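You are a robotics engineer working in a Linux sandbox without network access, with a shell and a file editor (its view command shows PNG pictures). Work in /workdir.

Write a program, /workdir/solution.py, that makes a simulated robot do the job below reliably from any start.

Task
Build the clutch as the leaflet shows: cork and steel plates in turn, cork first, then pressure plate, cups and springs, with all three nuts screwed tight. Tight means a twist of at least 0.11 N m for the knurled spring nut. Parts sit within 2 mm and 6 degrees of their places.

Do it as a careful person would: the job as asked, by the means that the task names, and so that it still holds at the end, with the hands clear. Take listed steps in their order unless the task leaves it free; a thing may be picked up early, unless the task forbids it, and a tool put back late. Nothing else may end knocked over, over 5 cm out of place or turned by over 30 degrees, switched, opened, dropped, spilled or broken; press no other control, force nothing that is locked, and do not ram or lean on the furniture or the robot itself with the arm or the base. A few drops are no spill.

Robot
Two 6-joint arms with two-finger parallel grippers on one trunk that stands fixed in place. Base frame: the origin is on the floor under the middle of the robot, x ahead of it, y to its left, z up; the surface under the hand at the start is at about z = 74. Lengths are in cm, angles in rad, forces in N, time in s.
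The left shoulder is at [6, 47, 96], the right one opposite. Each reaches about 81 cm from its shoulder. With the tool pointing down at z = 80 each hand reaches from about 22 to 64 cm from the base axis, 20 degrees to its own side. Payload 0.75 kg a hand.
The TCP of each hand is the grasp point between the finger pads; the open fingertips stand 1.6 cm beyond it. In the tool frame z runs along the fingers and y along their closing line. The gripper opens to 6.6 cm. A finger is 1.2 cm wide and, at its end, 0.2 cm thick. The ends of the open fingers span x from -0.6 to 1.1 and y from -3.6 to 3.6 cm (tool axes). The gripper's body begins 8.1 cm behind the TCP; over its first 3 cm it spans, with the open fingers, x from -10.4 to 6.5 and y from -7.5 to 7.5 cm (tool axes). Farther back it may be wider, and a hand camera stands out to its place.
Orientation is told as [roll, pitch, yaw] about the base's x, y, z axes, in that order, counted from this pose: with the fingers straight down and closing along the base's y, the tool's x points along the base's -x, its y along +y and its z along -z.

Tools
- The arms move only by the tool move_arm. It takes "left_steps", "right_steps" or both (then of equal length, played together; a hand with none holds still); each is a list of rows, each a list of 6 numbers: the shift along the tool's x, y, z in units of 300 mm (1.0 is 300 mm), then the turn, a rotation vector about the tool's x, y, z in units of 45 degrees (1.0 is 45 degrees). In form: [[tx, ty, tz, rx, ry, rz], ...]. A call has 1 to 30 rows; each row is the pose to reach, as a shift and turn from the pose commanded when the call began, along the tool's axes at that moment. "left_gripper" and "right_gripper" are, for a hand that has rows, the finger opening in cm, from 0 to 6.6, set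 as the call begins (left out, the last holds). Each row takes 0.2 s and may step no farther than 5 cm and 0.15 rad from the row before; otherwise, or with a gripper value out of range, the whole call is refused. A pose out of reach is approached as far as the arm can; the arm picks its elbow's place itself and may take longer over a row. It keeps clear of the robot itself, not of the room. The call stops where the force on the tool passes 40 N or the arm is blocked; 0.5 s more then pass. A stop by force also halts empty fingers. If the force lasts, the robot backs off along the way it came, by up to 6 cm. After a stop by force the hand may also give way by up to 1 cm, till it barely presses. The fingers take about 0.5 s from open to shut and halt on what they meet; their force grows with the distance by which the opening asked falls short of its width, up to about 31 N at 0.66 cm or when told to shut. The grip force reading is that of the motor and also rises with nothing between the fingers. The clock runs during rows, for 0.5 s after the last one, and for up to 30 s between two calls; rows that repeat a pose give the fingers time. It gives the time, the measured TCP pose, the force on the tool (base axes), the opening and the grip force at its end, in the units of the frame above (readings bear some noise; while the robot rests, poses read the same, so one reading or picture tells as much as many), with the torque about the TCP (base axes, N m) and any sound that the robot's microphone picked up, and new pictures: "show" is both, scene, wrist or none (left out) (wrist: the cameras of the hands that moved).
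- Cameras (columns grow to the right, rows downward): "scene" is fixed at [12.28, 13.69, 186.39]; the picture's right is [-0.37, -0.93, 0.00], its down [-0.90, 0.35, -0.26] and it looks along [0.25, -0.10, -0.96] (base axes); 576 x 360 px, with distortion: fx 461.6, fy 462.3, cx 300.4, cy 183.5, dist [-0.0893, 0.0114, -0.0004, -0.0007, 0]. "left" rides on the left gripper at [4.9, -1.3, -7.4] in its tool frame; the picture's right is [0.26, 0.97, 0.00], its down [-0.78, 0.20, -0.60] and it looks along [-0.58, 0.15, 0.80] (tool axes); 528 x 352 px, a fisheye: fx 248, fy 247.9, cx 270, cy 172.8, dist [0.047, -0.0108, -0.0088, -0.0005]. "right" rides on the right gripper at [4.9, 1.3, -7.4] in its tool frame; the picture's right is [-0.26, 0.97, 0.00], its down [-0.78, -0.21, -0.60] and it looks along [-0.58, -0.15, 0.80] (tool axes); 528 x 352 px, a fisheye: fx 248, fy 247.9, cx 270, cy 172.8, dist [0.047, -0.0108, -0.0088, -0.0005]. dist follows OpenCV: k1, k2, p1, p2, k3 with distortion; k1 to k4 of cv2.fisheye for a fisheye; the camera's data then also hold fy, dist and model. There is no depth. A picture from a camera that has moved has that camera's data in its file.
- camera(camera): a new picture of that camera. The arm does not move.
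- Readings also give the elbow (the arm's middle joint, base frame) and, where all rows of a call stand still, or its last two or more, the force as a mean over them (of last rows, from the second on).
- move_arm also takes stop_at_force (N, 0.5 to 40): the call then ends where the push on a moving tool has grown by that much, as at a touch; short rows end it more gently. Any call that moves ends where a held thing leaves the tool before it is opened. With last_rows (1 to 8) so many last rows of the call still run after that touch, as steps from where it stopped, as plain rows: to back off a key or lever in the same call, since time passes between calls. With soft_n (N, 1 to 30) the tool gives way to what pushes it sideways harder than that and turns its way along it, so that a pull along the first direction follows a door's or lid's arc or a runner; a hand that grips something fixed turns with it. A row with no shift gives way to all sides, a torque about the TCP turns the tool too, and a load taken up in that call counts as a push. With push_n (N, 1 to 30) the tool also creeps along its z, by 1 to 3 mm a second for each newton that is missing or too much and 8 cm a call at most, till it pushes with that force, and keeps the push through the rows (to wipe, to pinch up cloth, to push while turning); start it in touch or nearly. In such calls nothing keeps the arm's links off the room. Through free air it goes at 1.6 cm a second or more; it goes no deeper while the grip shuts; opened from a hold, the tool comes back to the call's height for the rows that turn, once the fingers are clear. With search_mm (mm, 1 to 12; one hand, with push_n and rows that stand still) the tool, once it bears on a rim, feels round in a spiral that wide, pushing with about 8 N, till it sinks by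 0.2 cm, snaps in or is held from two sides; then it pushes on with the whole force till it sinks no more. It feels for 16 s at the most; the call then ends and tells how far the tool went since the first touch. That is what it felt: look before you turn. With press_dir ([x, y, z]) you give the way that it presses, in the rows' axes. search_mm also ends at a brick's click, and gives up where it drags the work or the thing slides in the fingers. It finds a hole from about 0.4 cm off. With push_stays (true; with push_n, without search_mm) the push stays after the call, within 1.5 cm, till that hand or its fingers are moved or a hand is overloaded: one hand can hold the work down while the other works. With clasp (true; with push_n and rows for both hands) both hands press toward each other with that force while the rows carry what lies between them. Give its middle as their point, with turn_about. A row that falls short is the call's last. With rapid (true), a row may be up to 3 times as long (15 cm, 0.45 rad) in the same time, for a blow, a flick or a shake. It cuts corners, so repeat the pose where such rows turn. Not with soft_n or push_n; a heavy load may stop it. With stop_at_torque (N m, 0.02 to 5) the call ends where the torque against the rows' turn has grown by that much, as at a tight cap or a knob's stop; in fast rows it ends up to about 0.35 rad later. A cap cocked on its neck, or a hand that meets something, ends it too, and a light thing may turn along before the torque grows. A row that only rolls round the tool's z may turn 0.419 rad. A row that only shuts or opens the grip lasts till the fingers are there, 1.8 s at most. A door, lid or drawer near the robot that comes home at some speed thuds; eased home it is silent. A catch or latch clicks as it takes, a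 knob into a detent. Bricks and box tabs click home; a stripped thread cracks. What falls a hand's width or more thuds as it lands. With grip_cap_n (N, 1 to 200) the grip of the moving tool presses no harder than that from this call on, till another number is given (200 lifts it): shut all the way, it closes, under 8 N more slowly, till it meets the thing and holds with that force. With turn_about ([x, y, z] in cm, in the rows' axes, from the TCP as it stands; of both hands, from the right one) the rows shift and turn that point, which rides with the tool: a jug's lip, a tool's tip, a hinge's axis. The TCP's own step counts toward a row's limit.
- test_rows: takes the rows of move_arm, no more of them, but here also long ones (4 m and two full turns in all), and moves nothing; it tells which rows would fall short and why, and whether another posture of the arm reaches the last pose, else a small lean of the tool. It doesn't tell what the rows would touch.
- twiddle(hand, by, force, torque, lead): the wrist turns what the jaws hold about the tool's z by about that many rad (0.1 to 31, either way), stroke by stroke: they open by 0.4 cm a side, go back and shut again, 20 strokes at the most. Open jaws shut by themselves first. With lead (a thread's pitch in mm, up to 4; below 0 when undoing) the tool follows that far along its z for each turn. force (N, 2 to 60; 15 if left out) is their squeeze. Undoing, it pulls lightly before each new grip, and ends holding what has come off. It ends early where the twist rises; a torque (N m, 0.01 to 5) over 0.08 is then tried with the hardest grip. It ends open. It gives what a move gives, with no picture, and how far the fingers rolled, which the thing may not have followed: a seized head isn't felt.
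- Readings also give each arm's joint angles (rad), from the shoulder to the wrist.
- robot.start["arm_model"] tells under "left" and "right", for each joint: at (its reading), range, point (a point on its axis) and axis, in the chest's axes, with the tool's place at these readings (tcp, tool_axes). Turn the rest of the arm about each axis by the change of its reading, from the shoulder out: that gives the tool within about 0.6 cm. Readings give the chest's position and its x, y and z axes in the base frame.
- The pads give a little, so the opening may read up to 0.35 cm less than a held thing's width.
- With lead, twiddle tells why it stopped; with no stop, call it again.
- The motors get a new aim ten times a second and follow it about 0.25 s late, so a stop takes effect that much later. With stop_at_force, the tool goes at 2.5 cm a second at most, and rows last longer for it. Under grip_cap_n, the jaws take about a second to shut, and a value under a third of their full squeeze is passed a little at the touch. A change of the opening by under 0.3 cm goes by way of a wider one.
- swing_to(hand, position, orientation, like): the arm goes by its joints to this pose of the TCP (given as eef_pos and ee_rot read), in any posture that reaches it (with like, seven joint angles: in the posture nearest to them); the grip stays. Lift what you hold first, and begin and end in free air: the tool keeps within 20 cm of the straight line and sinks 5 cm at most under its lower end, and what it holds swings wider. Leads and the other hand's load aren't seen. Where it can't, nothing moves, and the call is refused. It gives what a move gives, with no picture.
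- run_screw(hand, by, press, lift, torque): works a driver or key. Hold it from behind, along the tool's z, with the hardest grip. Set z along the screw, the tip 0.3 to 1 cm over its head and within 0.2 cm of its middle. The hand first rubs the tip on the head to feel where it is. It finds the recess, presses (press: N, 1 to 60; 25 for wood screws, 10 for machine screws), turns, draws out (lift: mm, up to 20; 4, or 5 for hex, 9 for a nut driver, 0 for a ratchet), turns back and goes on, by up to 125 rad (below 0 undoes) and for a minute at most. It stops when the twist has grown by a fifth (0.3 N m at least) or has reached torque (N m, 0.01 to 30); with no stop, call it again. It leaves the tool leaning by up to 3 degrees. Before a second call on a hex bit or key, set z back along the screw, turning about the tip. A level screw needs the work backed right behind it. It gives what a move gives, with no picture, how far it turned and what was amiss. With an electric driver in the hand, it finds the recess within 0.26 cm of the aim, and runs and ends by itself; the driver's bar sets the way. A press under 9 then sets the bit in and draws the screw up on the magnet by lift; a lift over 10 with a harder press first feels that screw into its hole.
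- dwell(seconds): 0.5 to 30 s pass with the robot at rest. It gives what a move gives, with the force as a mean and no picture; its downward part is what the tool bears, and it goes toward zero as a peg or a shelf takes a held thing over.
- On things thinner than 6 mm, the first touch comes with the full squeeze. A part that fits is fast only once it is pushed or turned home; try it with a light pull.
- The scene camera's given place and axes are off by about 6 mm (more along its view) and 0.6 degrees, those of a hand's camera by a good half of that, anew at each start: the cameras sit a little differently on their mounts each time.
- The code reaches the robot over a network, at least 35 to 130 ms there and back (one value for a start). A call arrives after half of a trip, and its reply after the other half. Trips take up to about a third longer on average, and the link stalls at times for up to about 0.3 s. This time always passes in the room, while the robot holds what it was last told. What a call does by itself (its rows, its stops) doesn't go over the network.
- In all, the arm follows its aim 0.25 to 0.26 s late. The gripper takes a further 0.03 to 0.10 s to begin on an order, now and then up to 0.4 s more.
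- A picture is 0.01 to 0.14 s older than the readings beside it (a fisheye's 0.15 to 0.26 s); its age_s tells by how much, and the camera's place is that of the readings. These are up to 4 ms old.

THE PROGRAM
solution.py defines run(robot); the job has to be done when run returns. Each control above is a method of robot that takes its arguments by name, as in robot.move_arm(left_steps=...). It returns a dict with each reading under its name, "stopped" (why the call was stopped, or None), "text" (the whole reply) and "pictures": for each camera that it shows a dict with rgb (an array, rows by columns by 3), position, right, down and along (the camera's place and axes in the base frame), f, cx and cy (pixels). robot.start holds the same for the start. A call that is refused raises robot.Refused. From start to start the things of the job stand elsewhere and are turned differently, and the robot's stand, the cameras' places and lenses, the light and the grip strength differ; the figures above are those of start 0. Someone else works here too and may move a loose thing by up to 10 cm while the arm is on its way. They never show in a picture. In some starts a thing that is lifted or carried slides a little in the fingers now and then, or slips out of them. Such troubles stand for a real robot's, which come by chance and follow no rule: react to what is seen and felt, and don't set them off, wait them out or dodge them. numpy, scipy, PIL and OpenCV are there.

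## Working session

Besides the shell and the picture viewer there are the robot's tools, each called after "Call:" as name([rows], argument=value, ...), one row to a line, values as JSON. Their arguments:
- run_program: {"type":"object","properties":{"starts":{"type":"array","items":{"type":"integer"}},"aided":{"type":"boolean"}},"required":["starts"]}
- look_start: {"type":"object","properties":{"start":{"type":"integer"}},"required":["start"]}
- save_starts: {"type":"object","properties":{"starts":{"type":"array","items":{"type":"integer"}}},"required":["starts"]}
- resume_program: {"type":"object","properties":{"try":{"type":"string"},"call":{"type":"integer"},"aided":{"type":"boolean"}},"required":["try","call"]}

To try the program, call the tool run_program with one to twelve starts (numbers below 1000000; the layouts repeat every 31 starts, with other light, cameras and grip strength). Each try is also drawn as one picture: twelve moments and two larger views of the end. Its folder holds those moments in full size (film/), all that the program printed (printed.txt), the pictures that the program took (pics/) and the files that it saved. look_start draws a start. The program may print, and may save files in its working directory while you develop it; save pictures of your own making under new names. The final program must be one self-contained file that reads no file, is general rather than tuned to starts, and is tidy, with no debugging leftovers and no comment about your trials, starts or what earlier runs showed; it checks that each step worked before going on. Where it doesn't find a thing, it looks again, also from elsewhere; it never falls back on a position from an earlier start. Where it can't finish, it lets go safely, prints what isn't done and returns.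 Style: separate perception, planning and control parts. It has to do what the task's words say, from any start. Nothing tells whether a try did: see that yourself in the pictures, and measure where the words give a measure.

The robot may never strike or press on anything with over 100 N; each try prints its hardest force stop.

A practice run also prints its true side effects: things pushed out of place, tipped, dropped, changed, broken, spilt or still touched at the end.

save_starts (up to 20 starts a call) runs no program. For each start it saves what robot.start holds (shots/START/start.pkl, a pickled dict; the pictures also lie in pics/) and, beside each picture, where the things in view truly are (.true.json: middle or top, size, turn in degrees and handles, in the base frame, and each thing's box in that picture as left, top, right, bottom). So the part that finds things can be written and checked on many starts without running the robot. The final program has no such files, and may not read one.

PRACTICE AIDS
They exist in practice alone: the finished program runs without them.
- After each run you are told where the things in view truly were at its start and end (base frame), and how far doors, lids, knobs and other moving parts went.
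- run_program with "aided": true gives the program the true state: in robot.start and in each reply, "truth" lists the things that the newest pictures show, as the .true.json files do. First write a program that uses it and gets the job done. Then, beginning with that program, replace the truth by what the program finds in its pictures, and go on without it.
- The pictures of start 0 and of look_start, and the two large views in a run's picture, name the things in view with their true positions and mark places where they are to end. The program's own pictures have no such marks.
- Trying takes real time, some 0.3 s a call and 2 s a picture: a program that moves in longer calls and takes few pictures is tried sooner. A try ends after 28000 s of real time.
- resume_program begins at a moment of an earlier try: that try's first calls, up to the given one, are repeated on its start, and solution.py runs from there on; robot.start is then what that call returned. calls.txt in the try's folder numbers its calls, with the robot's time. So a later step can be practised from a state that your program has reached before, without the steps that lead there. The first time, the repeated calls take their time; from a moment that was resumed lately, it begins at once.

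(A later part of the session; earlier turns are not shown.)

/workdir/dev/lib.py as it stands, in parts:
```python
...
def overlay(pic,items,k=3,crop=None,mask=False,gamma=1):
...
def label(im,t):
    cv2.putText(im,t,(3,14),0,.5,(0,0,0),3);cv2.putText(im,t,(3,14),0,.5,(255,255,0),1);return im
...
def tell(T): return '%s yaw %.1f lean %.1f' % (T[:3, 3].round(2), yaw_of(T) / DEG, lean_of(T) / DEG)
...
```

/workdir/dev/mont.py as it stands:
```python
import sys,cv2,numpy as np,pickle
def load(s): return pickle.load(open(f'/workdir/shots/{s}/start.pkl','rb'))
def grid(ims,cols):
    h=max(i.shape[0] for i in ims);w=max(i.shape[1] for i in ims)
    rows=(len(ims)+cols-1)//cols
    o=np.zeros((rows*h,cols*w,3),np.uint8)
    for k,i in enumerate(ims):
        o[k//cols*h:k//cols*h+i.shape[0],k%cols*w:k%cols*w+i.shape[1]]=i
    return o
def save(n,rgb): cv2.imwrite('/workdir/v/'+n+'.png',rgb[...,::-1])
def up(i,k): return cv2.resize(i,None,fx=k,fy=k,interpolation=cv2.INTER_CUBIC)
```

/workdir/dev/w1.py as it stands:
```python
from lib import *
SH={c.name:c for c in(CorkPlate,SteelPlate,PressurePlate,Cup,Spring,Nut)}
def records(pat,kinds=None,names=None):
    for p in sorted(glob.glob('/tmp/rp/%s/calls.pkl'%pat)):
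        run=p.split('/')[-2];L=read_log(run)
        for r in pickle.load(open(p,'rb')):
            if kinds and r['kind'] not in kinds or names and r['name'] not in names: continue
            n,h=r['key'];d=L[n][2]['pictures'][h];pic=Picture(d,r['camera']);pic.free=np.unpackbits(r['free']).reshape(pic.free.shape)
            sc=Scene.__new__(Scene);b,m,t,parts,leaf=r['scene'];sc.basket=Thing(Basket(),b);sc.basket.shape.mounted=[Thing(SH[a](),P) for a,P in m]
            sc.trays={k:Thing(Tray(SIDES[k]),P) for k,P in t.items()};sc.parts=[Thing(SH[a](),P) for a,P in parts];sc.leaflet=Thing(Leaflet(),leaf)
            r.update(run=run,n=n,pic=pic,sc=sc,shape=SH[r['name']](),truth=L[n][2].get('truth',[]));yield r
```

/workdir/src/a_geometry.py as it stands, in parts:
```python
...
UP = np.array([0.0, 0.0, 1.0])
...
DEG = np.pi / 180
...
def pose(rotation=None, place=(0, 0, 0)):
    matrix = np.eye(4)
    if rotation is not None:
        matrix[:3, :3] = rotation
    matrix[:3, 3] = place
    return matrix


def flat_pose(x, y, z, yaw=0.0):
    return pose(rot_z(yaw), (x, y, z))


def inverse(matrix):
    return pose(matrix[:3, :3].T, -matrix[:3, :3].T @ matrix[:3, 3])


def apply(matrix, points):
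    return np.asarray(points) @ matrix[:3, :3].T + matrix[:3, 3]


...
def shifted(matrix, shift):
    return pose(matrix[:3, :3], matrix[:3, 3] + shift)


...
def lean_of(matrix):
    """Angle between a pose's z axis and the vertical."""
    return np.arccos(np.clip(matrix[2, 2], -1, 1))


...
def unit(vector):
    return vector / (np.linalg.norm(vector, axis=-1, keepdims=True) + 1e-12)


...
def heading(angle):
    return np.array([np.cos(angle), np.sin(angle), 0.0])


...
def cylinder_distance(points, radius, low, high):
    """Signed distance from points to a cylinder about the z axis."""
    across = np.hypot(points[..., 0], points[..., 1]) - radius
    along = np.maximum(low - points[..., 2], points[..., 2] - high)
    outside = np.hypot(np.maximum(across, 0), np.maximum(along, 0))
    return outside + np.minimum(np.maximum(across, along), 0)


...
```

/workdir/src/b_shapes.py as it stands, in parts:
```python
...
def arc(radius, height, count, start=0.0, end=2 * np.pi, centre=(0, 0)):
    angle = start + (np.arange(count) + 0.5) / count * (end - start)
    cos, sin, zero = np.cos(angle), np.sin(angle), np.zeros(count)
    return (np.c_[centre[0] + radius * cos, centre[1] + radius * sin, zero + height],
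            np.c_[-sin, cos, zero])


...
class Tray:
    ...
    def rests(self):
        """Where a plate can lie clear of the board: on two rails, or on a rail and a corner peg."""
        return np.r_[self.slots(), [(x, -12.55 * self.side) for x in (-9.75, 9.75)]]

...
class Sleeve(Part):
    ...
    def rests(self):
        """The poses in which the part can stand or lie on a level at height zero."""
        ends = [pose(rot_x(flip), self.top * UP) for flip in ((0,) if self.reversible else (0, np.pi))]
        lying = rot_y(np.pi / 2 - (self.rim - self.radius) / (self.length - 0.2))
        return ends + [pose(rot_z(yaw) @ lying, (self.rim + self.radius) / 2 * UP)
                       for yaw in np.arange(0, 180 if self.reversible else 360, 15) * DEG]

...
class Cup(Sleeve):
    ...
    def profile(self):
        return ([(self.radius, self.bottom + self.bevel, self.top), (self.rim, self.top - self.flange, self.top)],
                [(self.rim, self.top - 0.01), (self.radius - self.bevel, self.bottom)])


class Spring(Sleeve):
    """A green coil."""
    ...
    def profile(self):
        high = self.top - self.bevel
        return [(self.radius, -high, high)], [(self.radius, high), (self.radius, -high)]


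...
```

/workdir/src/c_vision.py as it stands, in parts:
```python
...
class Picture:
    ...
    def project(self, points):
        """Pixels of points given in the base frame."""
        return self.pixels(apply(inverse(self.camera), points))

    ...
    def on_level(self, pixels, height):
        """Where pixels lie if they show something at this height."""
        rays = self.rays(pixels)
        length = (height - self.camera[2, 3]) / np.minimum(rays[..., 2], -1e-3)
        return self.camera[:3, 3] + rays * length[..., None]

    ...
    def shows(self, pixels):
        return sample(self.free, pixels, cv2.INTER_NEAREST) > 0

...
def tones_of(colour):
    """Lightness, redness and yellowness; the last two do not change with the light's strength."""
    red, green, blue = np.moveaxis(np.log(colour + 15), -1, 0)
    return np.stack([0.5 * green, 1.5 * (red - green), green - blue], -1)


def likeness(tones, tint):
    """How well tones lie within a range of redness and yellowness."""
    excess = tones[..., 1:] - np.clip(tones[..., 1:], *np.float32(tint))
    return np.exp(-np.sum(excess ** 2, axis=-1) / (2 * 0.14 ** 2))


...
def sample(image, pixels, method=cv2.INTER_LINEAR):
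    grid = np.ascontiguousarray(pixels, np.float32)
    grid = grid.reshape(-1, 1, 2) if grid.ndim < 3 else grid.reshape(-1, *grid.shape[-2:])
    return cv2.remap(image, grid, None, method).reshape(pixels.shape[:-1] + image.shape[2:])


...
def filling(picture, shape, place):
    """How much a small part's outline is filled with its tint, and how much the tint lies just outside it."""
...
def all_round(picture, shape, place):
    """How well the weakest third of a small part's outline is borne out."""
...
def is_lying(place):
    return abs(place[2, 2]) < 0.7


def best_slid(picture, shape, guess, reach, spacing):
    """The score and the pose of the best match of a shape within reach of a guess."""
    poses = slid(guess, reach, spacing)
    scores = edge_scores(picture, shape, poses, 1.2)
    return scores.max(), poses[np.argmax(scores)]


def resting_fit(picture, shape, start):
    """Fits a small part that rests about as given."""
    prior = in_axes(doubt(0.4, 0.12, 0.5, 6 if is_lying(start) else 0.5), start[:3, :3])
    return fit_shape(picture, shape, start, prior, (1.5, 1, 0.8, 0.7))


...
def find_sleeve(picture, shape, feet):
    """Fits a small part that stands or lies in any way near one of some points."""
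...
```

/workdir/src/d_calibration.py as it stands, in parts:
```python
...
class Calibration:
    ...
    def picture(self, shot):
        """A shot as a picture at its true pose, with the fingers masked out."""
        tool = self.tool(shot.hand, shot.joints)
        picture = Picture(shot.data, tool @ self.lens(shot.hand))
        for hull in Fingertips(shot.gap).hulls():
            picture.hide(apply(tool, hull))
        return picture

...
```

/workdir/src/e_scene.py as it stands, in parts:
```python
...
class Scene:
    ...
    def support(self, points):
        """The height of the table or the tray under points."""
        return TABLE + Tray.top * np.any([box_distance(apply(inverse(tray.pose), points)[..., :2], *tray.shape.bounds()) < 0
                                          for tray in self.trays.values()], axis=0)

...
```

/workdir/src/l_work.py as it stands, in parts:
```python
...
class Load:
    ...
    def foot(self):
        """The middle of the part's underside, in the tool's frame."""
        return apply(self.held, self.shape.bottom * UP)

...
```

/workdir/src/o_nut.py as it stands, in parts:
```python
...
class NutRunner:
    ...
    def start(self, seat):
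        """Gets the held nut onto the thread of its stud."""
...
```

View /workdir/v/a.png

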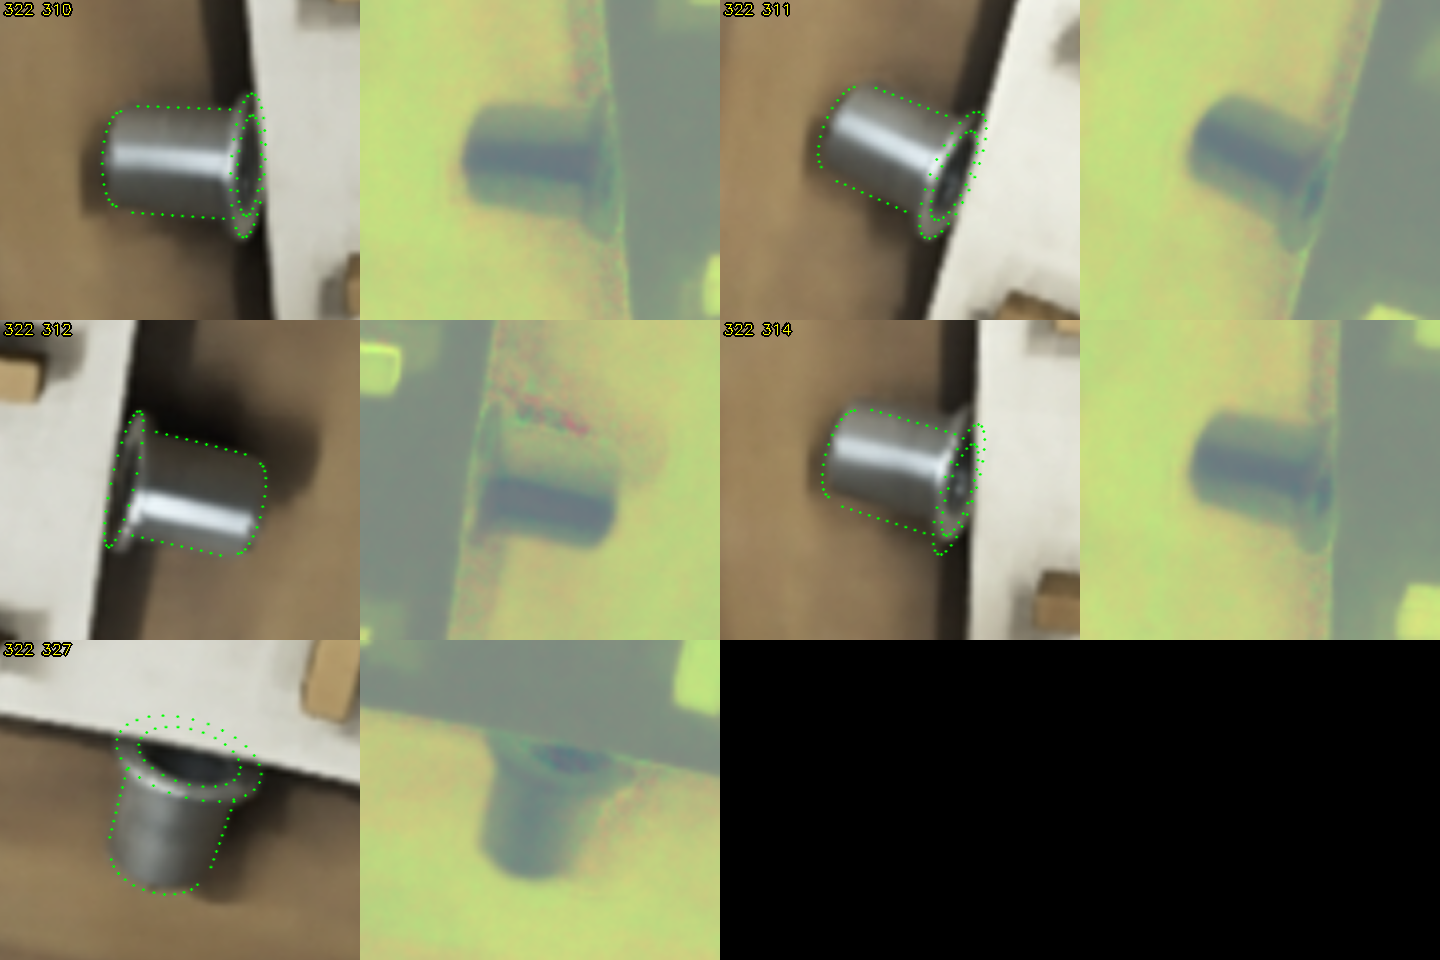

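```bash
cd /workdir/dev; cat > w6.py <<'E'
from w1 import *
def zones(picture, shape, place):
    steps = np.arange(-2.6, 2.61, 0.15)
    sight = unit(place[:3, 3] - picture.camera[:3, 3])
    across = unit(np.cross(sight, picture.camera[:3, 0]))
    x,y=np.meshgrid(steps,steps,indexing='ij')
    plane = (place[:3, 3] + steps[:, None, None] * across + steps[:, None] * np.cross(sight, across)).reshape(-1, 3)
    rays = plane[:, None] + np.arange(-1.8,1.81,.3)[:, None] * unit(plane - picture.camera[:3, 3])[:, None]
    local=apply(inverse(place), rays)
    depth = np.min([cylinder_distance(local,*b).min(axis=1) for b in shape.profile()[0]],axis=0)
    pixels = picture.project(plane)
    return tones_of(sample(picture.colour, pixels)),picture.shows(pixels),depth,np.arctan2(y,x).ravel()
def stand(picture,shape,place):
    T,shown,depth,ang=zones(picture,shape,place)
    share=np.exp(8*np.cos(ang[:,None]-np.arange(12)*np.pi/6)-8)*shown[:,None]
    out=[]
    I=share*((depth<-.02)&(depth>-.55))[:,None];O=share*((depth>.08)&(depth<.45))[:,None]
    ok=(I.sum(0)>1)&(O.sum(0)>1)
    if ok.sum()<4: return 0,0,0
    d=np.linalg.norm((I.T@T)[ok]/I.sum(0)[ok,None]-(O.T@T)[ok]/O.sum(0)[ok,None],axis=1)
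    core=T[(depth<-.05)&shown].mean(0)
    e=np.linalg.norm(core-(O.T@T)[ok]/O.sum(0)[ok,None],axis=1)
    return np.sort(d)[:4].mean(),np.sort(e)[:3].mean(),np.mean(np.minimum(d,.25))
if __name__=='__main__':
  rows=[]
  for r in records('031_*',['identify'],['spring cup']):
    pic,sc,sh,place=r['pic'],r['sc'],r['shape'],r['guess']
    levels = {sc.support(place[:3, 3] + 1.5 * heading(k * np.pi / 2)) for k in range(4)}
    fit = find_sleeve(pic, sh, [pic.on_level(pic.project(place[:3, 3]), level + 1) - UP for level in levels])
    T=[t for t in r['truth'] if t['name']=='spring cup' and np.hypot(*(np.array(t['centre'])-fit.pose[:3,3])[:2])<1.5]
    k='F' if not T else 'L' if T[0]['tilt']>45 else 'S'
    rows.append((k,r['run'][-3:],r['n'],'z%.1f lean %3.0f'%(fit.pose[2,3],lean_of(fit.pose)/DEG),'sup %.2f ar %.2f'%(fit.support,all_round(pic,sh,fit.pose)),np.round(filling(pic,sh,fit.pose),2),np.round(stand(pic,sh,fit.pose),2)))
  for x in sorted(rows,key=lambda x:x[0]): print(*x)
E
time python3 w6.py
```

```text
F 320 27 z76.4 lean  82 sup 0.29 ar 0.10 [0.9  0.99] [0.03 0.07 0.1 ]
F 320 29 z76.4 lean  82 sup 0.36 ar 0.29 [0.54 0.7 ] [0.13 0.14 0.2 ]
F 320 31 z76.3 lean  82 sup 0.30 ar 0.01 [0.99 0.92] [0.   0.02 0.07]
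F 320 33 z74.9 lean  82 sup 0.48 ar 0.03 [0.99 0.87] [0.03 0.01 0.17]
F 322 309 z76.4 lean  82 sup 0.23 ar 0.10 [0.98 0.75] [0.01 0.03 0.11]
F 322 316 z76.3 lean  82 sup 0.26 ar 0.03 [0.99 0.8 ] [0.01 0.04 0.1 ]
F 322 317 z74.9 lean  82 sup 0.34 ar 0.02 [0.99 0.92] [0.   0.01 0.07]
F 322 318 z76.3 lean  82 sup 0.20 ar 0.04 [0.99 0.79] [0.   0.06 0.08]
F 322 328 z74.9 lean  82 sup 0.20 ar 0.04 [0.99 0.67] [0.02 0.02 0.17]
F 322 329 z75.0 lean  82 sup 0.24 ar 0.07 [0.34 0.3 ] [0.01 0.01 0.07]
F 322 330 z75.0 lean  82 sup 0.16 ar 0.05 [0.98 0.69] [0.01 0.01 0.15]
F 322 341 z75.0 lean   0 sup 0.31 ar 0.22 [0.57 0.64] [0.08 0.15 0.19]
F 322 342 z75.0 lean  82 sup 0.31 ar 0.26 [0.32 0.69] [0.19 0.24 0.23]
F 322 353 z75.0 lean  82 sup 0.35 ar 0.18 [0.98 0.99] [0.03 0.03 0.09]
F 322 354 z74.9 lean  82 sup 0.35 ar 0.18 [0.97 0.66] [0.06 0.04 0.18]
F 322 355 z74.9 lean  82 sup 0.27 ar 0.09 [0.94 0.7 ] [0.04 0.03 0.17]
F 322 356 z74.9 lean  82 sup 0.14 ar 0.04 [0.98 0.74] [0.01 0.01 0.1 ]
F 322 368 z74.9 lean   0 sup 0.27 ar 0.15 [0.85 0.63] [0.05 0.07 0.11]
F 322 370 z74.9 lean  82 sup 0.12 ar 0.03 [0.98 0.74] [0.01 0.01 0.1 ]
F 322 383 z76.3 lean  82 sup 0.29 ar 0.02 [0.99 0.94] [0.   0.01 0.09]
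F 322 384 z76.3 lean  82 sup 0.31 ar 0.20 [0.99 0.76] [0.03 0.04 0.1 ]
F 322 398 z74.9 lean  82 sup 0.24 ar 0.06 [0.99 0.61] [0.01 0.01 0.15]
F 322 399 z76.3 lean  82 sup 0.33 ar 0.22 [0.28 0.72] [0.1 0.2 0.2]
F 322 400 z76.4 lean   0 sup 0.23 ar 0.16 [0.84 0.77] [0.07 0.06 0.17]
F 326 29 z74.9 lean  82 sup 0.36 ar 0.02 [0.96 0.53] [0.04 0.02 0.17]
F 326 30 z75.0 lean  82 sup 0.32 ar 0.14 [0.9  0.87] [0.03 0.04 0.11]
F 326 293 z76.3 lean  82 sup 0.44 ar 0.25 [0.43 0.66] [0.05 0.05 0.13]
F 326 303 z74.9 lean  82 sup 0.44 ar 0.14 [0.97 0.83] [0.15 0.08 0.2 ]
F 326 305 z75.0 lean  82 sup 0.18 ar 0.07 [0.42 0.37] [0.07 0.05 0.17]
F 326 307 z76.3 lean  82 sup 0.24 ar 0.02 [0.96 0.59] [0.01 0.01 0.13]
F 326 308 z76.3 lean  82 sup 0.24 ar 0.10 [0.06 0.31] [0.03 0.05 0.13]
F 326 320 z75.0 lean  82 sup 0.54 ar 0.11 [0.98 0.86] [0.2  0.16 0.23]
F 327 27 z74.9 lean  82 sup 0.14 ar 0.07 [0.28 0.31] [0.01 0.03 0.07]
F 327 33 z76.4 lean  82 sup 0.21 ar 0.07 [0.99 0.94] [0.04 0.02 0.12]
F 327 34 z76.3 lean  82 sup 0.32 ar 0.21 [0.95 0.96] [0.05 0.04 0.08]
F 327 35 z74.9 lean  82 sup 0.21 ar 0.01 [0.59 0.58] [0.02 0.02 0.07]
L 315 30 z75.0 lean  82 sup 0.58 ar 0.30 [0.93 0.57] [0.16 0.34 0.22]
L 315 31 z74.8 lean  82 sup 0.40 ar 0.20 [0.96 0.47] [0.17 0.29 0.22]
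L 315 33 z75.0 lean  82 sup 0.64 ar 0.56 [0.98 0.63] [0.26 0.28 0.24]
L 322 310 z76.4 lean  82 sup 0.42 ar 0.32 [0.86 0.53] [0.14 0.12 0.21]
L 322 311 z76.4 lean  82 sup 0.48 ar 0.22 [0.92 0.55] [0.12 0.1  0.2 ]
L 322 312 z74.9 lean  82 sup 0.55 ar 0.39 [0.97 0.71] [0.15 0.17 0.22]
L 322 314 z75.0 lean  82 sup 0.48 ar 0.19 [0.91 0.49] [0.13 0.15 0.21]
L 322 327 z74.9 lean  82 sup 0.30 ar 0.18 [0.85 0.47] [0.16 0.13 0.22]
L 327 28 z74.9 lean  82 sup 0.49 ar 0.35 [0.98 0.59] [0.17 0.24 0.22]
L 327 29 z74.9 lean  82 sup 0.53 ar 0.40 [0.98 0.46] [0.18 0.25 0.23]
L 327 30 z74.9 lean  82 sup 0.57 ar 0.45 [0.98 0.71] [0.19 0.2  0.23]
S 311 28 z75.0 lean   0 sup 0.42 ar 0.34 [0.95 0.42] [0.24 0.31 0.25]
S 311 29 z75.0 lean   0 sup 0.65 ar 0.49 [0.92 0.53] [0.22 0.3  0.23]
S 311 30 z76.4 lean   0 sup 0.48 ar 0.31 [0.88 0.79] [0.1  0.19 0.2 ]
S 312 28 z75.1 lean   0 sup 0.76 ar 0.64 [0.9 0.6] [0.17 0.28 0.22]
S 312 29 z75.1 lean   0 sup 0.66 ar 0.46 [0.94 0.79] [0.21 0.33 0.23]
S 312 30 z75.1 lean   0 sup 0.68 ar 0.50 [0.74 0.8 ] [0.19 0.39 0.23]
S 314 28 z75.1 lean   0 sup 0.65 ar 0.51 [0.88 0.41] [0.24 0.3  0.24]
S 314 29 z75.1 lean   0 sup 0.44 ar 0.32 [0.81 0.32] [0.15 0.24 0.21]
S 314 30 z75.2 lean   0 sup 0.68 ar 0.60 [0.83 0.3 ] [0.19 0.3  0.23]
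S 315 26 z74.9 lean  82 sup 0.47 ar 0.35 [0.97 0.35] [0.23 0.22 0.24]
S 315 27 z75.0 lean   0 sup 0.62 ar 0.48 [0.88 0.41] [0.17 0.3  0.22]
S 315 28 z75.0 lean   0 sup 0.77 ar 0.66 [0.97 0.58] [0.27 0.31 0.25]
S 315 29 z75.0 lean   0 sup 0.71 ar 0.55 [0.78 0.49] [0.19 0.19 0.23]
S 316 27 z75.0 lean   0 sup 0.62 ar 0.49 [0.89 0.36] [0.22 0.32 0.24]
S 316 28 z75.0 lean   0 sup 0.59 ar 0.46 [0.91 0.36] [0.23 0.33 0.24]
S 316 29 z75.0 lean   0 sup 0.65 ar 0.46 [0.84 0.38] [0.21 0.32 0.23]
S 318 27 z75.0 lean   0 sup 0.59 ar 0.44 [0.85 0.28] [0.25 0.31 0.24]
S 318 28 z75.0 lean   0 sup 0.63 ar 0.48 [0.85 0.3 ] [0.21 0.33 0.23]
S 318 29 z75.0 lean   0 sup 0.66 ar 0.51 [0.74 0.3 ] [0.22 0.25 0.23]
S 319 29 z75.0 lean   0 sup 0.48 ar 0.37 [0.9  0.21] [0.27 0.38 0.25]
S 319 30 z75.1 lean   0 sup 0.63 ar 0.49 [0.86 0.32] [0.23 0.32 0.23]
S 319 31 z75.0 lean   0 sup 0.61 ar 0.47 [0.81 0.28] [0.24 0.27 0.24]
S 320 25 z75.0 lean   0 sup 0.43 ar 0.33 [0.98 0.73] [0.23 0.35 0.24]
S 320 26 z75.0 lean   0 sup 0.42 ar 0.32 [0.98 0.88] [0.23 0.3  0.24]
S 320 34 z75.0 lean   0 sup 0.67 ar 0.51 [0.95 0.78] [0.23 0.28 0.24]
S 322 27 z75.0 lean   0 sup 0.55 ar 0.45 [0.95 0.48] [0.22 0.3  0.24]
S 322 28 z75.1 lean   0 sup 0.67 ar 0.51 [0.94 0.64] [0.2  0.27 0.23]
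S 322 29 z75.1 lean   0 sup 0.65 ar 0.47 [0.94 0.66] [0.19 0.28 0.23]
S 323 28 z75.0 lean   0 sup 0.55 ar 0.40 [0.85 0.31] [0.23 0.31 0.23]
S 323 29 z75.0 lean   0 sup 0.57 ar 0.48 [0.91 0.34] [0.23 0.32 0.24]
S 323 30 z75.1 lean   0 sup 0.59 ar 0.46 [0.75 0.22] [0.18 0.3  0.23]
S 326 26 z75.0 lean   0 sup 0.45 ar 0.38 [0.88 0.21] [0.24 0.3  0.24]
S 326 27 z75.0 lean   0 sup 0.63 ar 0.43 [0.83 0.28] [0.22 0.29 0.23]
S 326 321 z76.5 lean   0 sup 0.48 ar 0.39 [0.95 0.58] [0.15 0.22 0.21]
S 326 322 z76.5 lean   0 sup 0.51 ar 0.43 [0.92 0.66] [0.2  0.28 0.23]
S 326 323 z76.4 lean   0 sup 0.63 ar 0.44 [0.94 0.58] [0.18 0.21 0.23]
S 327 31 z75.0 lean   0 sup 0.69 ar 0.59 [0.91 0.6 ] [0.12 0.12 0.19]
S 327 311 z75.0 lean   0 sup 0.67 ar 0.51 [0.93 0.69] [0.2  0.21 0.23]
S 327 312 z75.0 lean   0 sup 0.46 ar 0.33 [0.94 0.48] [0.21 0.28 0.24]
S 327 313 z75.1 lean   0 sup 0.71 ar 0.58 [0.98 0.86] [0.27 0.27 0.25]
real	0m52.198s
user	0m50.526s
sys	0m1.292s
```

```bash
cd /workdir/dev; cat > w7.py <<'E'
from w6 import *
# all candidate fits with features, for choosing the weights
out=[]
for r in records(sys.argv[1],['identify'],['spring cup','spring','nut']):
    pic,sc,sh,place=r['pic'],r['sc'],r['shape'],r['guess']
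    T=[t for t in r['truth'] if t['name'].endswith(sh.name) and np.hypot(*(np.array(t['centre'])-place[:3,3])[:2])<2.6]
    levels = {sc.support(place[:3, 3] + 1.5 * heading(k * np.pi / 2)) for k in range(4)}
    feet=[pic.on_level(pic.project(place[:3, 3]), level + 1) - UP for level in levels]
    starts=[(*best_slid(pic, sh, shifted(rest, foot), 1.8, 0.15),foot[2]) for foot in feet for rest in sh.rests()]
    starts=[s for s in starts if np.abs(sc.support(s[1][:3,3]+arc(.4,0,6)[0])-s[2]).min()<.1] or starts
    starts.sort(key=lambda start: -start[0] - (not is_lying(start[1])))
    C=[]
    for k,s in enumerate(starts[:14]):
        f=resting_fit(pic,sh,s[1]);C.append((f.pose,f.support,all_round(pic,sh,f.pose),*filling(pic,sh,f.pose),*stand(pic,sh,f.pose)))
    out.append((r['run'],r['n'],sh.name,T,C,r['result']))
pickle.dump(out,open('/tmp/w7_%s.pkl'%sys.argv[2],'wb'))
E
(python3 w7.py '031_start31*' a &  python3 w7.py '031_start32*' b; wait); ls -la /tmp/w7_*
```

```text
-rw-r--r-- 1 agent agent 346863 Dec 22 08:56 /tmp/w7_a.pkl
-rw-r--r-- 1 agent agent 484447 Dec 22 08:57 /tmp/w7_b.pkl
```

```bash
cd /workdir/dev; cat > w8.py <<'E'
from lib import *
D=[x for k in 'ab' for x in pickle.load(open('/tmp/w7_%s.pkl'%k,'rb'))]
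def right(name,T,P):
    for t in T:
        if np.hypot(*(np.array(t['centre'])-P[:3,3])[:2])>1.2 or abs(t['centre'][2]-P[2,3])>.6: continue
        if (t['tilt']>45 and t['tilt']<135)!=is_lying(P): continue
        if not is_lying(P):
            if name=='spring' or (t['tilt']>90)==(P[2,2]<0): return True
            continue
        return 'L'
    return False
def ev(w,show=False,top=12):
    bad=0;n=0
    for run,k,name,T,C,res in D:
        if not T: continue
        C=C[:top]
        c=max(C,key=lambda c:np.dot(w,c[1:])+.04*c[0][2,2]);n+=1;ok=right(name,T,c[0])
        bad+=not ok
        if show and (not ok or ok=='L'): print(run[-3:],k,name,ok,'axis %.0f'%(np.arctan2(c[0][1,2],c[0][0,2])/DEG),tell(c[0]),np.round(c[1:],2),[(t['centre'],t['yaw'],t['tilt']) for t in T][:1])
    return bad,n
for w in ([.5,.5,.3,-.3,0,0,0],[.5,.5,.3,0,1,0,0],[.5,.5,.3,-.3,1,0,0],[.5,.5,.3,0,.5,0,0],[.5,.5,.3,0,0,0,2],[.5,.5,.3,-.3,.5,.5,0],[.5,.5,.6,-.3,.5,0,0]):
    print(w,ev(w))
ev([.5,.5,.3,-.3,0,0,0],True);print();ev([.5,.5,.3,-.3,1,0,0],True)
E
python3 w8.py | cut -c1-200
```

```text
[0.5, 0.5, 0.3, -0.3, 0, 0, 0] (4, 132)
[0.5, 0.5, 0.3, 0, 1, 0, 0] (5, 132)
[0.5, 0.5, 0.3, -0.3, 1, 0, 0] (5, 132)
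[0.5, 0.5, 0.3, 0, 0.5, 0, 0] (4, 132)
[0.5, 0.5, 0.3, 0, 0, 0, 2] (4, 132)
[0.5, 0.5, 0.3, -0.3, 0.5, 0.5, 0] (3, 132)
[0.5, 0.5, 0.6, -0.3, 0.5, 0, 0] (5, 132)
312 32 nut False axis 10 [ 29.05 -11.14  74.84] yaw 0.0 lean 0.2 [0.58 0.36 0.97 0.1  0.34 0.37 0.25] [([27.8, -11.1, 74.8], -113.0, 0)]
312 36 spring False axis -15 [36.51 -4.16 76.82] yaw -0.0 lean 0.2 [0.57 0.47 0.91 0.18 0.42 0.46 0.25] [([35.3, -4.3, 76.9], -100.0, 0)]
315 26 spring cup False axis -44 [43.37 56.6  74.91] yaw -43.7 lean 82.3 [0.47 0.35 0.97 0.35 0.23 0.22 0.24] [([43.0, 56.4, 75.0], 10.0, 0)]
315 30 spring cup L axis -91 [47.14 17.99 74.98] yaw -90.7 lean 82.3 [0.58 0.3  0.93 0.57 0.16 0.34 0.22] [([47.0, 17.8, 74.9], 5.0, 82)]
315 31 spring cup L axis -91 [47.31 18.03 74.84] yaw -90.8 lean 82.2 [0.4  0.2  0.96 0.47 0.17 0.29 0.22] [([47.0, 17.8, 74.9], 5.0, 82)]
315 33 spring cup L axis -91 [47.2  18.02 74.96] yaw -91.3 lean 82.1 [0.67 0.58 0.98 0.64 0.26 0.28 0.25] [([47.0, 17.8, 74.9], 5.0, 82)]
316 36 spring L axis 84 [52.13 31.13 74.57] yaw 83.9 lean 90.0 [0.6  0.45 0.86 0.04 0.47 0.49 0.25] [([52.1, 31.2, 74.6], -6.0, 90)]
316 37 spring L axis 91 [51.92 30.99 74.59] yaw 91.3 lean 90.0 [0.34 0.13 0.89 0.02 0.51 0.53 0.25] [([52.1, 31.2, 74.6], -6.0, 90)]
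316 38 spring L axis 84 [52.01 30.87 74.53] yaw 83.6 lean 90.1 [0.44 0.29 0.86 0.03 0.44 0.51 0.25] [([52.1, 31.2, 74.6], -6.0, 90)]
319 39 spring L axis 92 [43.74 13.24 74.54] yaw 92.0 lean 90.0 [0.51 0.35 0.76 0.01 0.42 0.44 0.25] [([43.4, 13.7, 74.6], -177.0, 90)]
319 40 spring L axis 93 [43.72 13.06 74.56] yaw 93.1 lean 90.1 [0.41 0.23 0.79 0.09 0.35 0.34 0.24] [([43.4, 13.7, 74.6], -177.0, 90)]
319 41 spring False axis -108 [43.82 14.41 75.49] yaw 0.0 lean 0.2 [0.27 0.17 0.48 0.1  0.19 0.15 0.23] [([43.4, 13.7, 74.6], -177.0, 90)]
322 310 spring cup L axis 173 [58.54 43.66 74.99] yaw 172.9 lean 82.2 [0.33 0.15 0.93 0.59 0.12 0.1  0.2 ] [([58.2, 43.3, 74.9], 88.0, 82)]
322 311 spring cup L axis 1 [58.39 43.46 74.87] yaw 0.9 lean 82.0 [0.5  0.19 0.98 0.6  0.14 0.13 0.21] [([58.2, 43.3, 74.9], 88.0, 82)]
322 312 spring cup L axis 172 [58.39 43.33 74.9 ] yaw 172.2 lean 82.0 [0.55 0.39 0.97 0.71 0.15 0.17 0.22] [([58.2, 43.3, 74.9], 88.0, 82)]
322 314 spring cup L axis -13 [58.78 43.5  74.98] yaw -13.3 lean 82.4 [0.48 0.19 0.91 0.49 0.13 0.15 0.21] [([58.2, 43.3, 74.9], 88.0, 82)]
322 327 spring cup L axis 89 [58.95 43.53 74.91] yaw 88.7 lean 82.3 [0.3  0.18 0.85 0.47 0.16 0.13 0.22] [([58.2, 43.3, 74.9], 88.0, 82)]
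327 28 spring cup L axis -92 [43.62  6.9  74.89] yaw -92.0 lean 81.9 [0.49 0.35 0.98 0.59 0.17 0.24 0.22] [([43.1, 7.4, 74.9], -174.0, 82)]
327 29 spring cup L axis -90 [43.57  6.89 74.89] yaw -90.5 lean 82.2 [0.53 0.4  0.98 0.46 0.18 0.25 0.23] [([43.1, 7.4, 74.9], -174.0, 82)]
327 30 spring cup L axis -89 [43.56  6.86 74.86] yaw -89.4 lean 81.9 [0.57 0.45 0.98 0.71 0.19 0.2  0.23] [([43.1, 7.4, 74.9], -174.0, 82)]

312 32 nut False axis 10 [ 29.05 -11.14  74.84] yaw 0.0 lean 0.2 [0.58 0.36 0.97 0.1  0.34 0.37 0.25] [([27.8, -11.1, 74.8], -113.0, 0)]
312 36 spring False axis -15 [36.51 -4.16 76.82] yaw -0.0 lean 0.2 [0.57 0.47 0.91 0.18 0.42 0.46 0.25] [([35.3, -4.3, 76.9], -100.0, 0)]
314 29 spring cup False axis -61 [68.69 52.8  74.88] yaw -60.6 lean 82.1 [0.36 0.2  0.95 0.26 0.25 0.25 0.25] [([67.0, 53.0, 75.0], -99.0, 0)]
315 26 spring cup False axis -44 [43.37 56.6  74.91] yaw -43.7 lean 82.3 [0.47 0.35 0.97 0.35 0.23 0.22 0.24] [([43.0, 56.4, 75.0], 10.0, 0)]
315 30 spring cup L axis -91 [47.14 17.99 74.98] yaw -90.7 lean 82.3 [0.58 0.3  0.93 0.57 0.16 0.34 0.22] [([47.0, 17.8, 74.9], 5.0, 82)]
315 31 spring cup L axis -91 [47.31 18.03 74.84] yaw -90.8 lean 82.2 [0.4  0.2  0.96 0.47 0.17 0.29 0.22] [([47.0, 17.8, 74.9], 5.0, 82)]
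315 33 spring cup L axis -91 [47.2  18.02 74.96] yaw -91.3 lean 82.1 [0.67 0.58 0.98 0.64 0.26 0.28 0.25] [([47.0, 17.8, 74.9], 5.0, 82)]
316 36 spring L axis 84 [52.13 31.13 74.57] yaw 83.9 lean 90.0 [0.6  0.45 0.86 0.04 0.47 0.49 0.25] [([52.1, 31.2, 74.6], -6.0, 90)]
316 37 spring L axis 91 [51.92 30.99 74.59] yaw 91.3 lean 90.0 [0.34 0.13 0.89 0.02 0.51 0.53 0.25] [([52.1, 31.2, 74.6], -6.0, 90)]
316 38 spring L axis 84 [52.01 30.87 74.53] yaw 83.6 lean 90.1 [0.44 0.29 0.86 0.03 0.44 0.51 0.25] [([52.1, 31.2, 74.6], -6.0, 90)]
319 39 spring L axis 92 [43.74 13.24 74.54] yaw 92.0 lean 90.0 [0.51 0.35 0.76 0.01 0.42 0.44 0.25] [([43.4, 13.7, 74.6], -177.0, 90)]
319 40 spring L axis 105 [43.66 13.56 74.58] yaw 105.0 lean 90.0 [0.27 0.21 0.81 0.03 0.48 0.51 0.25] [([43.4, 13.7, 74.6], -177.0, 90)]
319 41 spring False axis -108 [43.82 14.41 75.49] yaw 0.0 lean 0.2 [0.27 0.17 0.48 0.1  0.19 0.15 0.23] [([43.4, 13.7, 74.6], -177.0, 90)]
322 310 spring cup L axis 179 [58.53 43.8  74.93] yaw 178.7 lean 82.2 [0.3  0.19 0.91 0.63 0.15 0.08 0.21] [([58.2, 43.3, 74.9], 88.0, 82)]
322 311 spring cup L axis -12 [58.77 43.32 74.91] yaw -11.7 lean 82.2 [0.47 0.19 0.94 0.51 0.18 0.18 0.22] [([58.2, 43.3, 74.9], 88.0, 82)]
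322 312 spring cup L axis 172 [58.39 43.33 74.9 ] yaw 172.2 lean 82.0 [0.55 0.39 0.97 0.71 0.15 0.17 0.22] [([58.2, 43.3, 74.9], 88.0, 82)]
322 314 spring cup L axis 1 [58.36 43.43 74.9 ] yaw 1.0 lean 82.0 [0.44 0.2  0.97 0.59 0.16 0.15 0.22] [([58.2, 43.3, 74.9], 88.0, 82)]
322 327 spring cup L axis 89 [58.95 43.53 74.91] yaw 88.7 lean 82.3 [0.3  0.18 0.85 0.47 0.16 0.13 0.22] [([58.2, 43.3, 74.9], 88.0, 82)]
327 28 spring cup L axis -92 [43.62  6.9  74.89] yaw -92.0 lean 81.9 [0.49 0.35 0.98 0.59 0.17 0.24 0.22] [([43.1, 7.4, 74.9], -174.0, 82)]
327 29 spring cup L axis -90 [43.57  6.89 74.89] yaw -90.5 lean 82.2 [0.53 0.4  0.98 0.46 0.18 0.25 0.23] [([43.1, 7.4, 74.9], -174.0, 82)]
327 30 spring cup L axis -89 [43.56  6.86 74.86] yaw -89.4 lean 81.9 [0.57 0.45 0.98 0.71 0.19 0.2  0.23] [([43.1, 7.4, 74.9], -174.0, 82)]
```

```bash
cd /workdir/dev; cat > w2.py <<'E'
from w1 import *
def green(pic,px): return tones_of(sample(pic.colour,px))[...,1]
ims=[]
for r in records('031_*',['seat_fit'],['spring','spring cup']):
    pic,sc=r['pic'],r['sc'];B=sc.basket.pose
    seat=flat_pose(*r['guess'][:2,3],6.15)
    P=seat if r['result'] is None or r['name']!='spring' else r['result']
    o=[]
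    for S in (seat,P):
        pts=np.array([arc(.55,h,24)[0] for h in np.arange(.6,1.5,.15)]);px=pic.project(apply(B@S,pts));ok=pic.shows(px)
        g=(likeness(tones_of(sample(pic.colour,px)),Spring.tint)>.85)
        sec=np.sort((g*ok).reshape(len(g),8,3).sum((0,2))/(ok.reshape(len(g),8,3).sum((0,2))+1e-9))
        o.append('all %.2f weak %.2f shown %.2f'%(g[ok].mean(),sec[:3].mean(),ok.mean()))
    if r['name']=='spring' or sec.max()>0:
        print(r['run'][-3:],r['n'],r['name'][-6:],'res',None if r['result'] is None else r['result'][2,3].round(2),*o)
        if r['name']=='spring': ims.append(label(overlay(pic,[(Spring(),B@P)],3,(70,70)),'%s %d'%(r['run'][-3:],r['n'])))
save('a',grid(ims,8))
E
python3 w2.py
```

```text
311 330 spring res 6.49 all 0.73 weak 0.28 shown 1.00 all 0.63 weak 0.11 shown 1.00
311 347 spring res 6.67 all 0.74 weak 0.31 shown 1.00 all 0.66 weak 0.17 shown 1.00
311 366 spring res 6.23 all 0.71 weak 0.31 shown 1.00 all 0.64 weak 0.20 shown 1.00
312 332 spring res 6.58 all 0.76 weak 0.37 shown 1.00 all 0.67 weak 0.24 shown 1.00
312 354 spring res 6.6 all 0.74 weak 0.30 shown 1.00 all 0.65 weak 0.17 shown 1.00
312 375 spring res 6.05 all 0.72 weak 0.26 shown 1.00 all 0.73 weak 0.30 shown 1.00
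314 308 spring res 6.41 all 0.74 weak 0.31 shown 1.00 all 0.69 weak 0.20 shown 1.00
314 327 spring res 6.59 all 0.74 weak 0.33 shown 1.00 all 0.64 weak 0.15 shown 1.00
314 346 spring res 6.16 all 0.72 weak 0.26 shown 1.00 all 0.69 weak 0.22 shown 1.00
315 339 spring res 6.35 all 0.76 weak 0.35 shown 1.00 all 0.69 weak 0.22 shown 1.00
315 358 spring res 6.62 all 0.77 weak 0.39 shown 1.00 all 0.69 weak 0.24 shown 1.00
315 379 spring res 6.2 all 0.73 weak 0.37 shown 1.00 all 0.73 weak 0.37 shown 1.00
316 335 spring res 6.5 all 0.76 weak 0.37 shown 1.00 all 0.70 weak 0.26 shown 1.00
316 358 spring res 6.58 all 0.77 weak 0.39 shown 1.00 all 0.71 weak 0.30 shown 1.00
316 395 spring res None all 0.00 weak 0.00 shown 0.97 all 0.00 weak 0.00 shown 0.97
316 396 spring res None all 0.06 weak 0.00 shown 1.00 all 0.06 weak 0.00 shown 1.00
316 397 spring res 8.7 all 0.00 weak 0.00 shown 1.00 all 0.41 weak 0.02 shown 1.00
316 404 spring res 6.3 all 0.47 weak 0.00 shown 1.00 all 0.45 weak 0.00 shown 1.00
318 301 spring res None all 0.66 weak 0.24 shown 1.00 all 0.66 weak 0.24 shown 1.00
318 302 spring res 6.59 all 0.76 weak 0.39 shown 1.00 all 0.68 weak 0.24 shown 1.00
318 320 spring res 6.13 all 0.66 weak 0.20 shown 1.00 all 0.67 weak 0.24 shown 1.00
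318 339 spring res 6.2 all 0.68 weak 0.19 shown 1.00 all 0.61 weak 0.11 shown 1.00
319 311 spring res 6.82 all 0.74 weak 0.31 shown 1.00 all 0.71 weak 0.30 shown 1.00
319 331 spring res 6.2 all 0.71 weak 0.30 shown 1.00 all 0.66 weak 0.26 shown 1.00
319 373 spring res 6.81 all 0.75 weak 0.33 shown 1.00 all 0.68 weak 0.26 shown 1.00
319 374 spring res 6.69 all 0.74 weak 0.31 shown 1.00 all 0.60 weak 0.09 shown 1.00
320 325 spring res 6.43 all 0.76 weak 0.37 shown 1.00 all 0.72 weak 0.28 shown 1.00
320 343 spring res 6.53 all 0.83 weak 0.54 shown 1.00 all 0.72 weak 0.33 shown 1.00
320 363 spring res 6.14 all 0.71 weak 0.33 shown 1.00 all 0.72 weak 0.33 shown 1.00
323 306 spring res 6.32 all 0.72 weak 0.26 shown 1.00 all 0.54 weak 0.09 shown 1.00
323 329 spring res 7.68 all 0.67 weak 0.17 shown 1.00 all 0.02 weak 0.00 shown 1.00
323 330 spring res 6.07 all 0.56 weak 0.19 shown 1.00 all 0.61 weak 0.24 shown 1.00
323 349 spring res 6.06 all 0.73 weak 0.33 shown 1.00 all 0.79 weak 0.44 shown 1.00
326 364 spring res 6.52 all 0.74 weak 0.31 shown 1.00 all 0.55 weak 0.06 shown 1.00
326 382 spring res 6.55 all 0.72 weak 0.26 shown 1.00 all 0.52 weak 0.07 shown 1.00
327 359 spring res 6.16 all 0.70 weak 0.28 shown 1.00 all 0.81 weak 0.48 shown 1.00
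327 378 spring res 6.18 all 0.74 weak 0.31 shown 1.00 all 0.73 weak 0.30 shown 1.00
327 399 spring res 6.15 all 0.73 weak 0.35 shown 1.00 all 0.77 weak 0.41 shown 1.00
```

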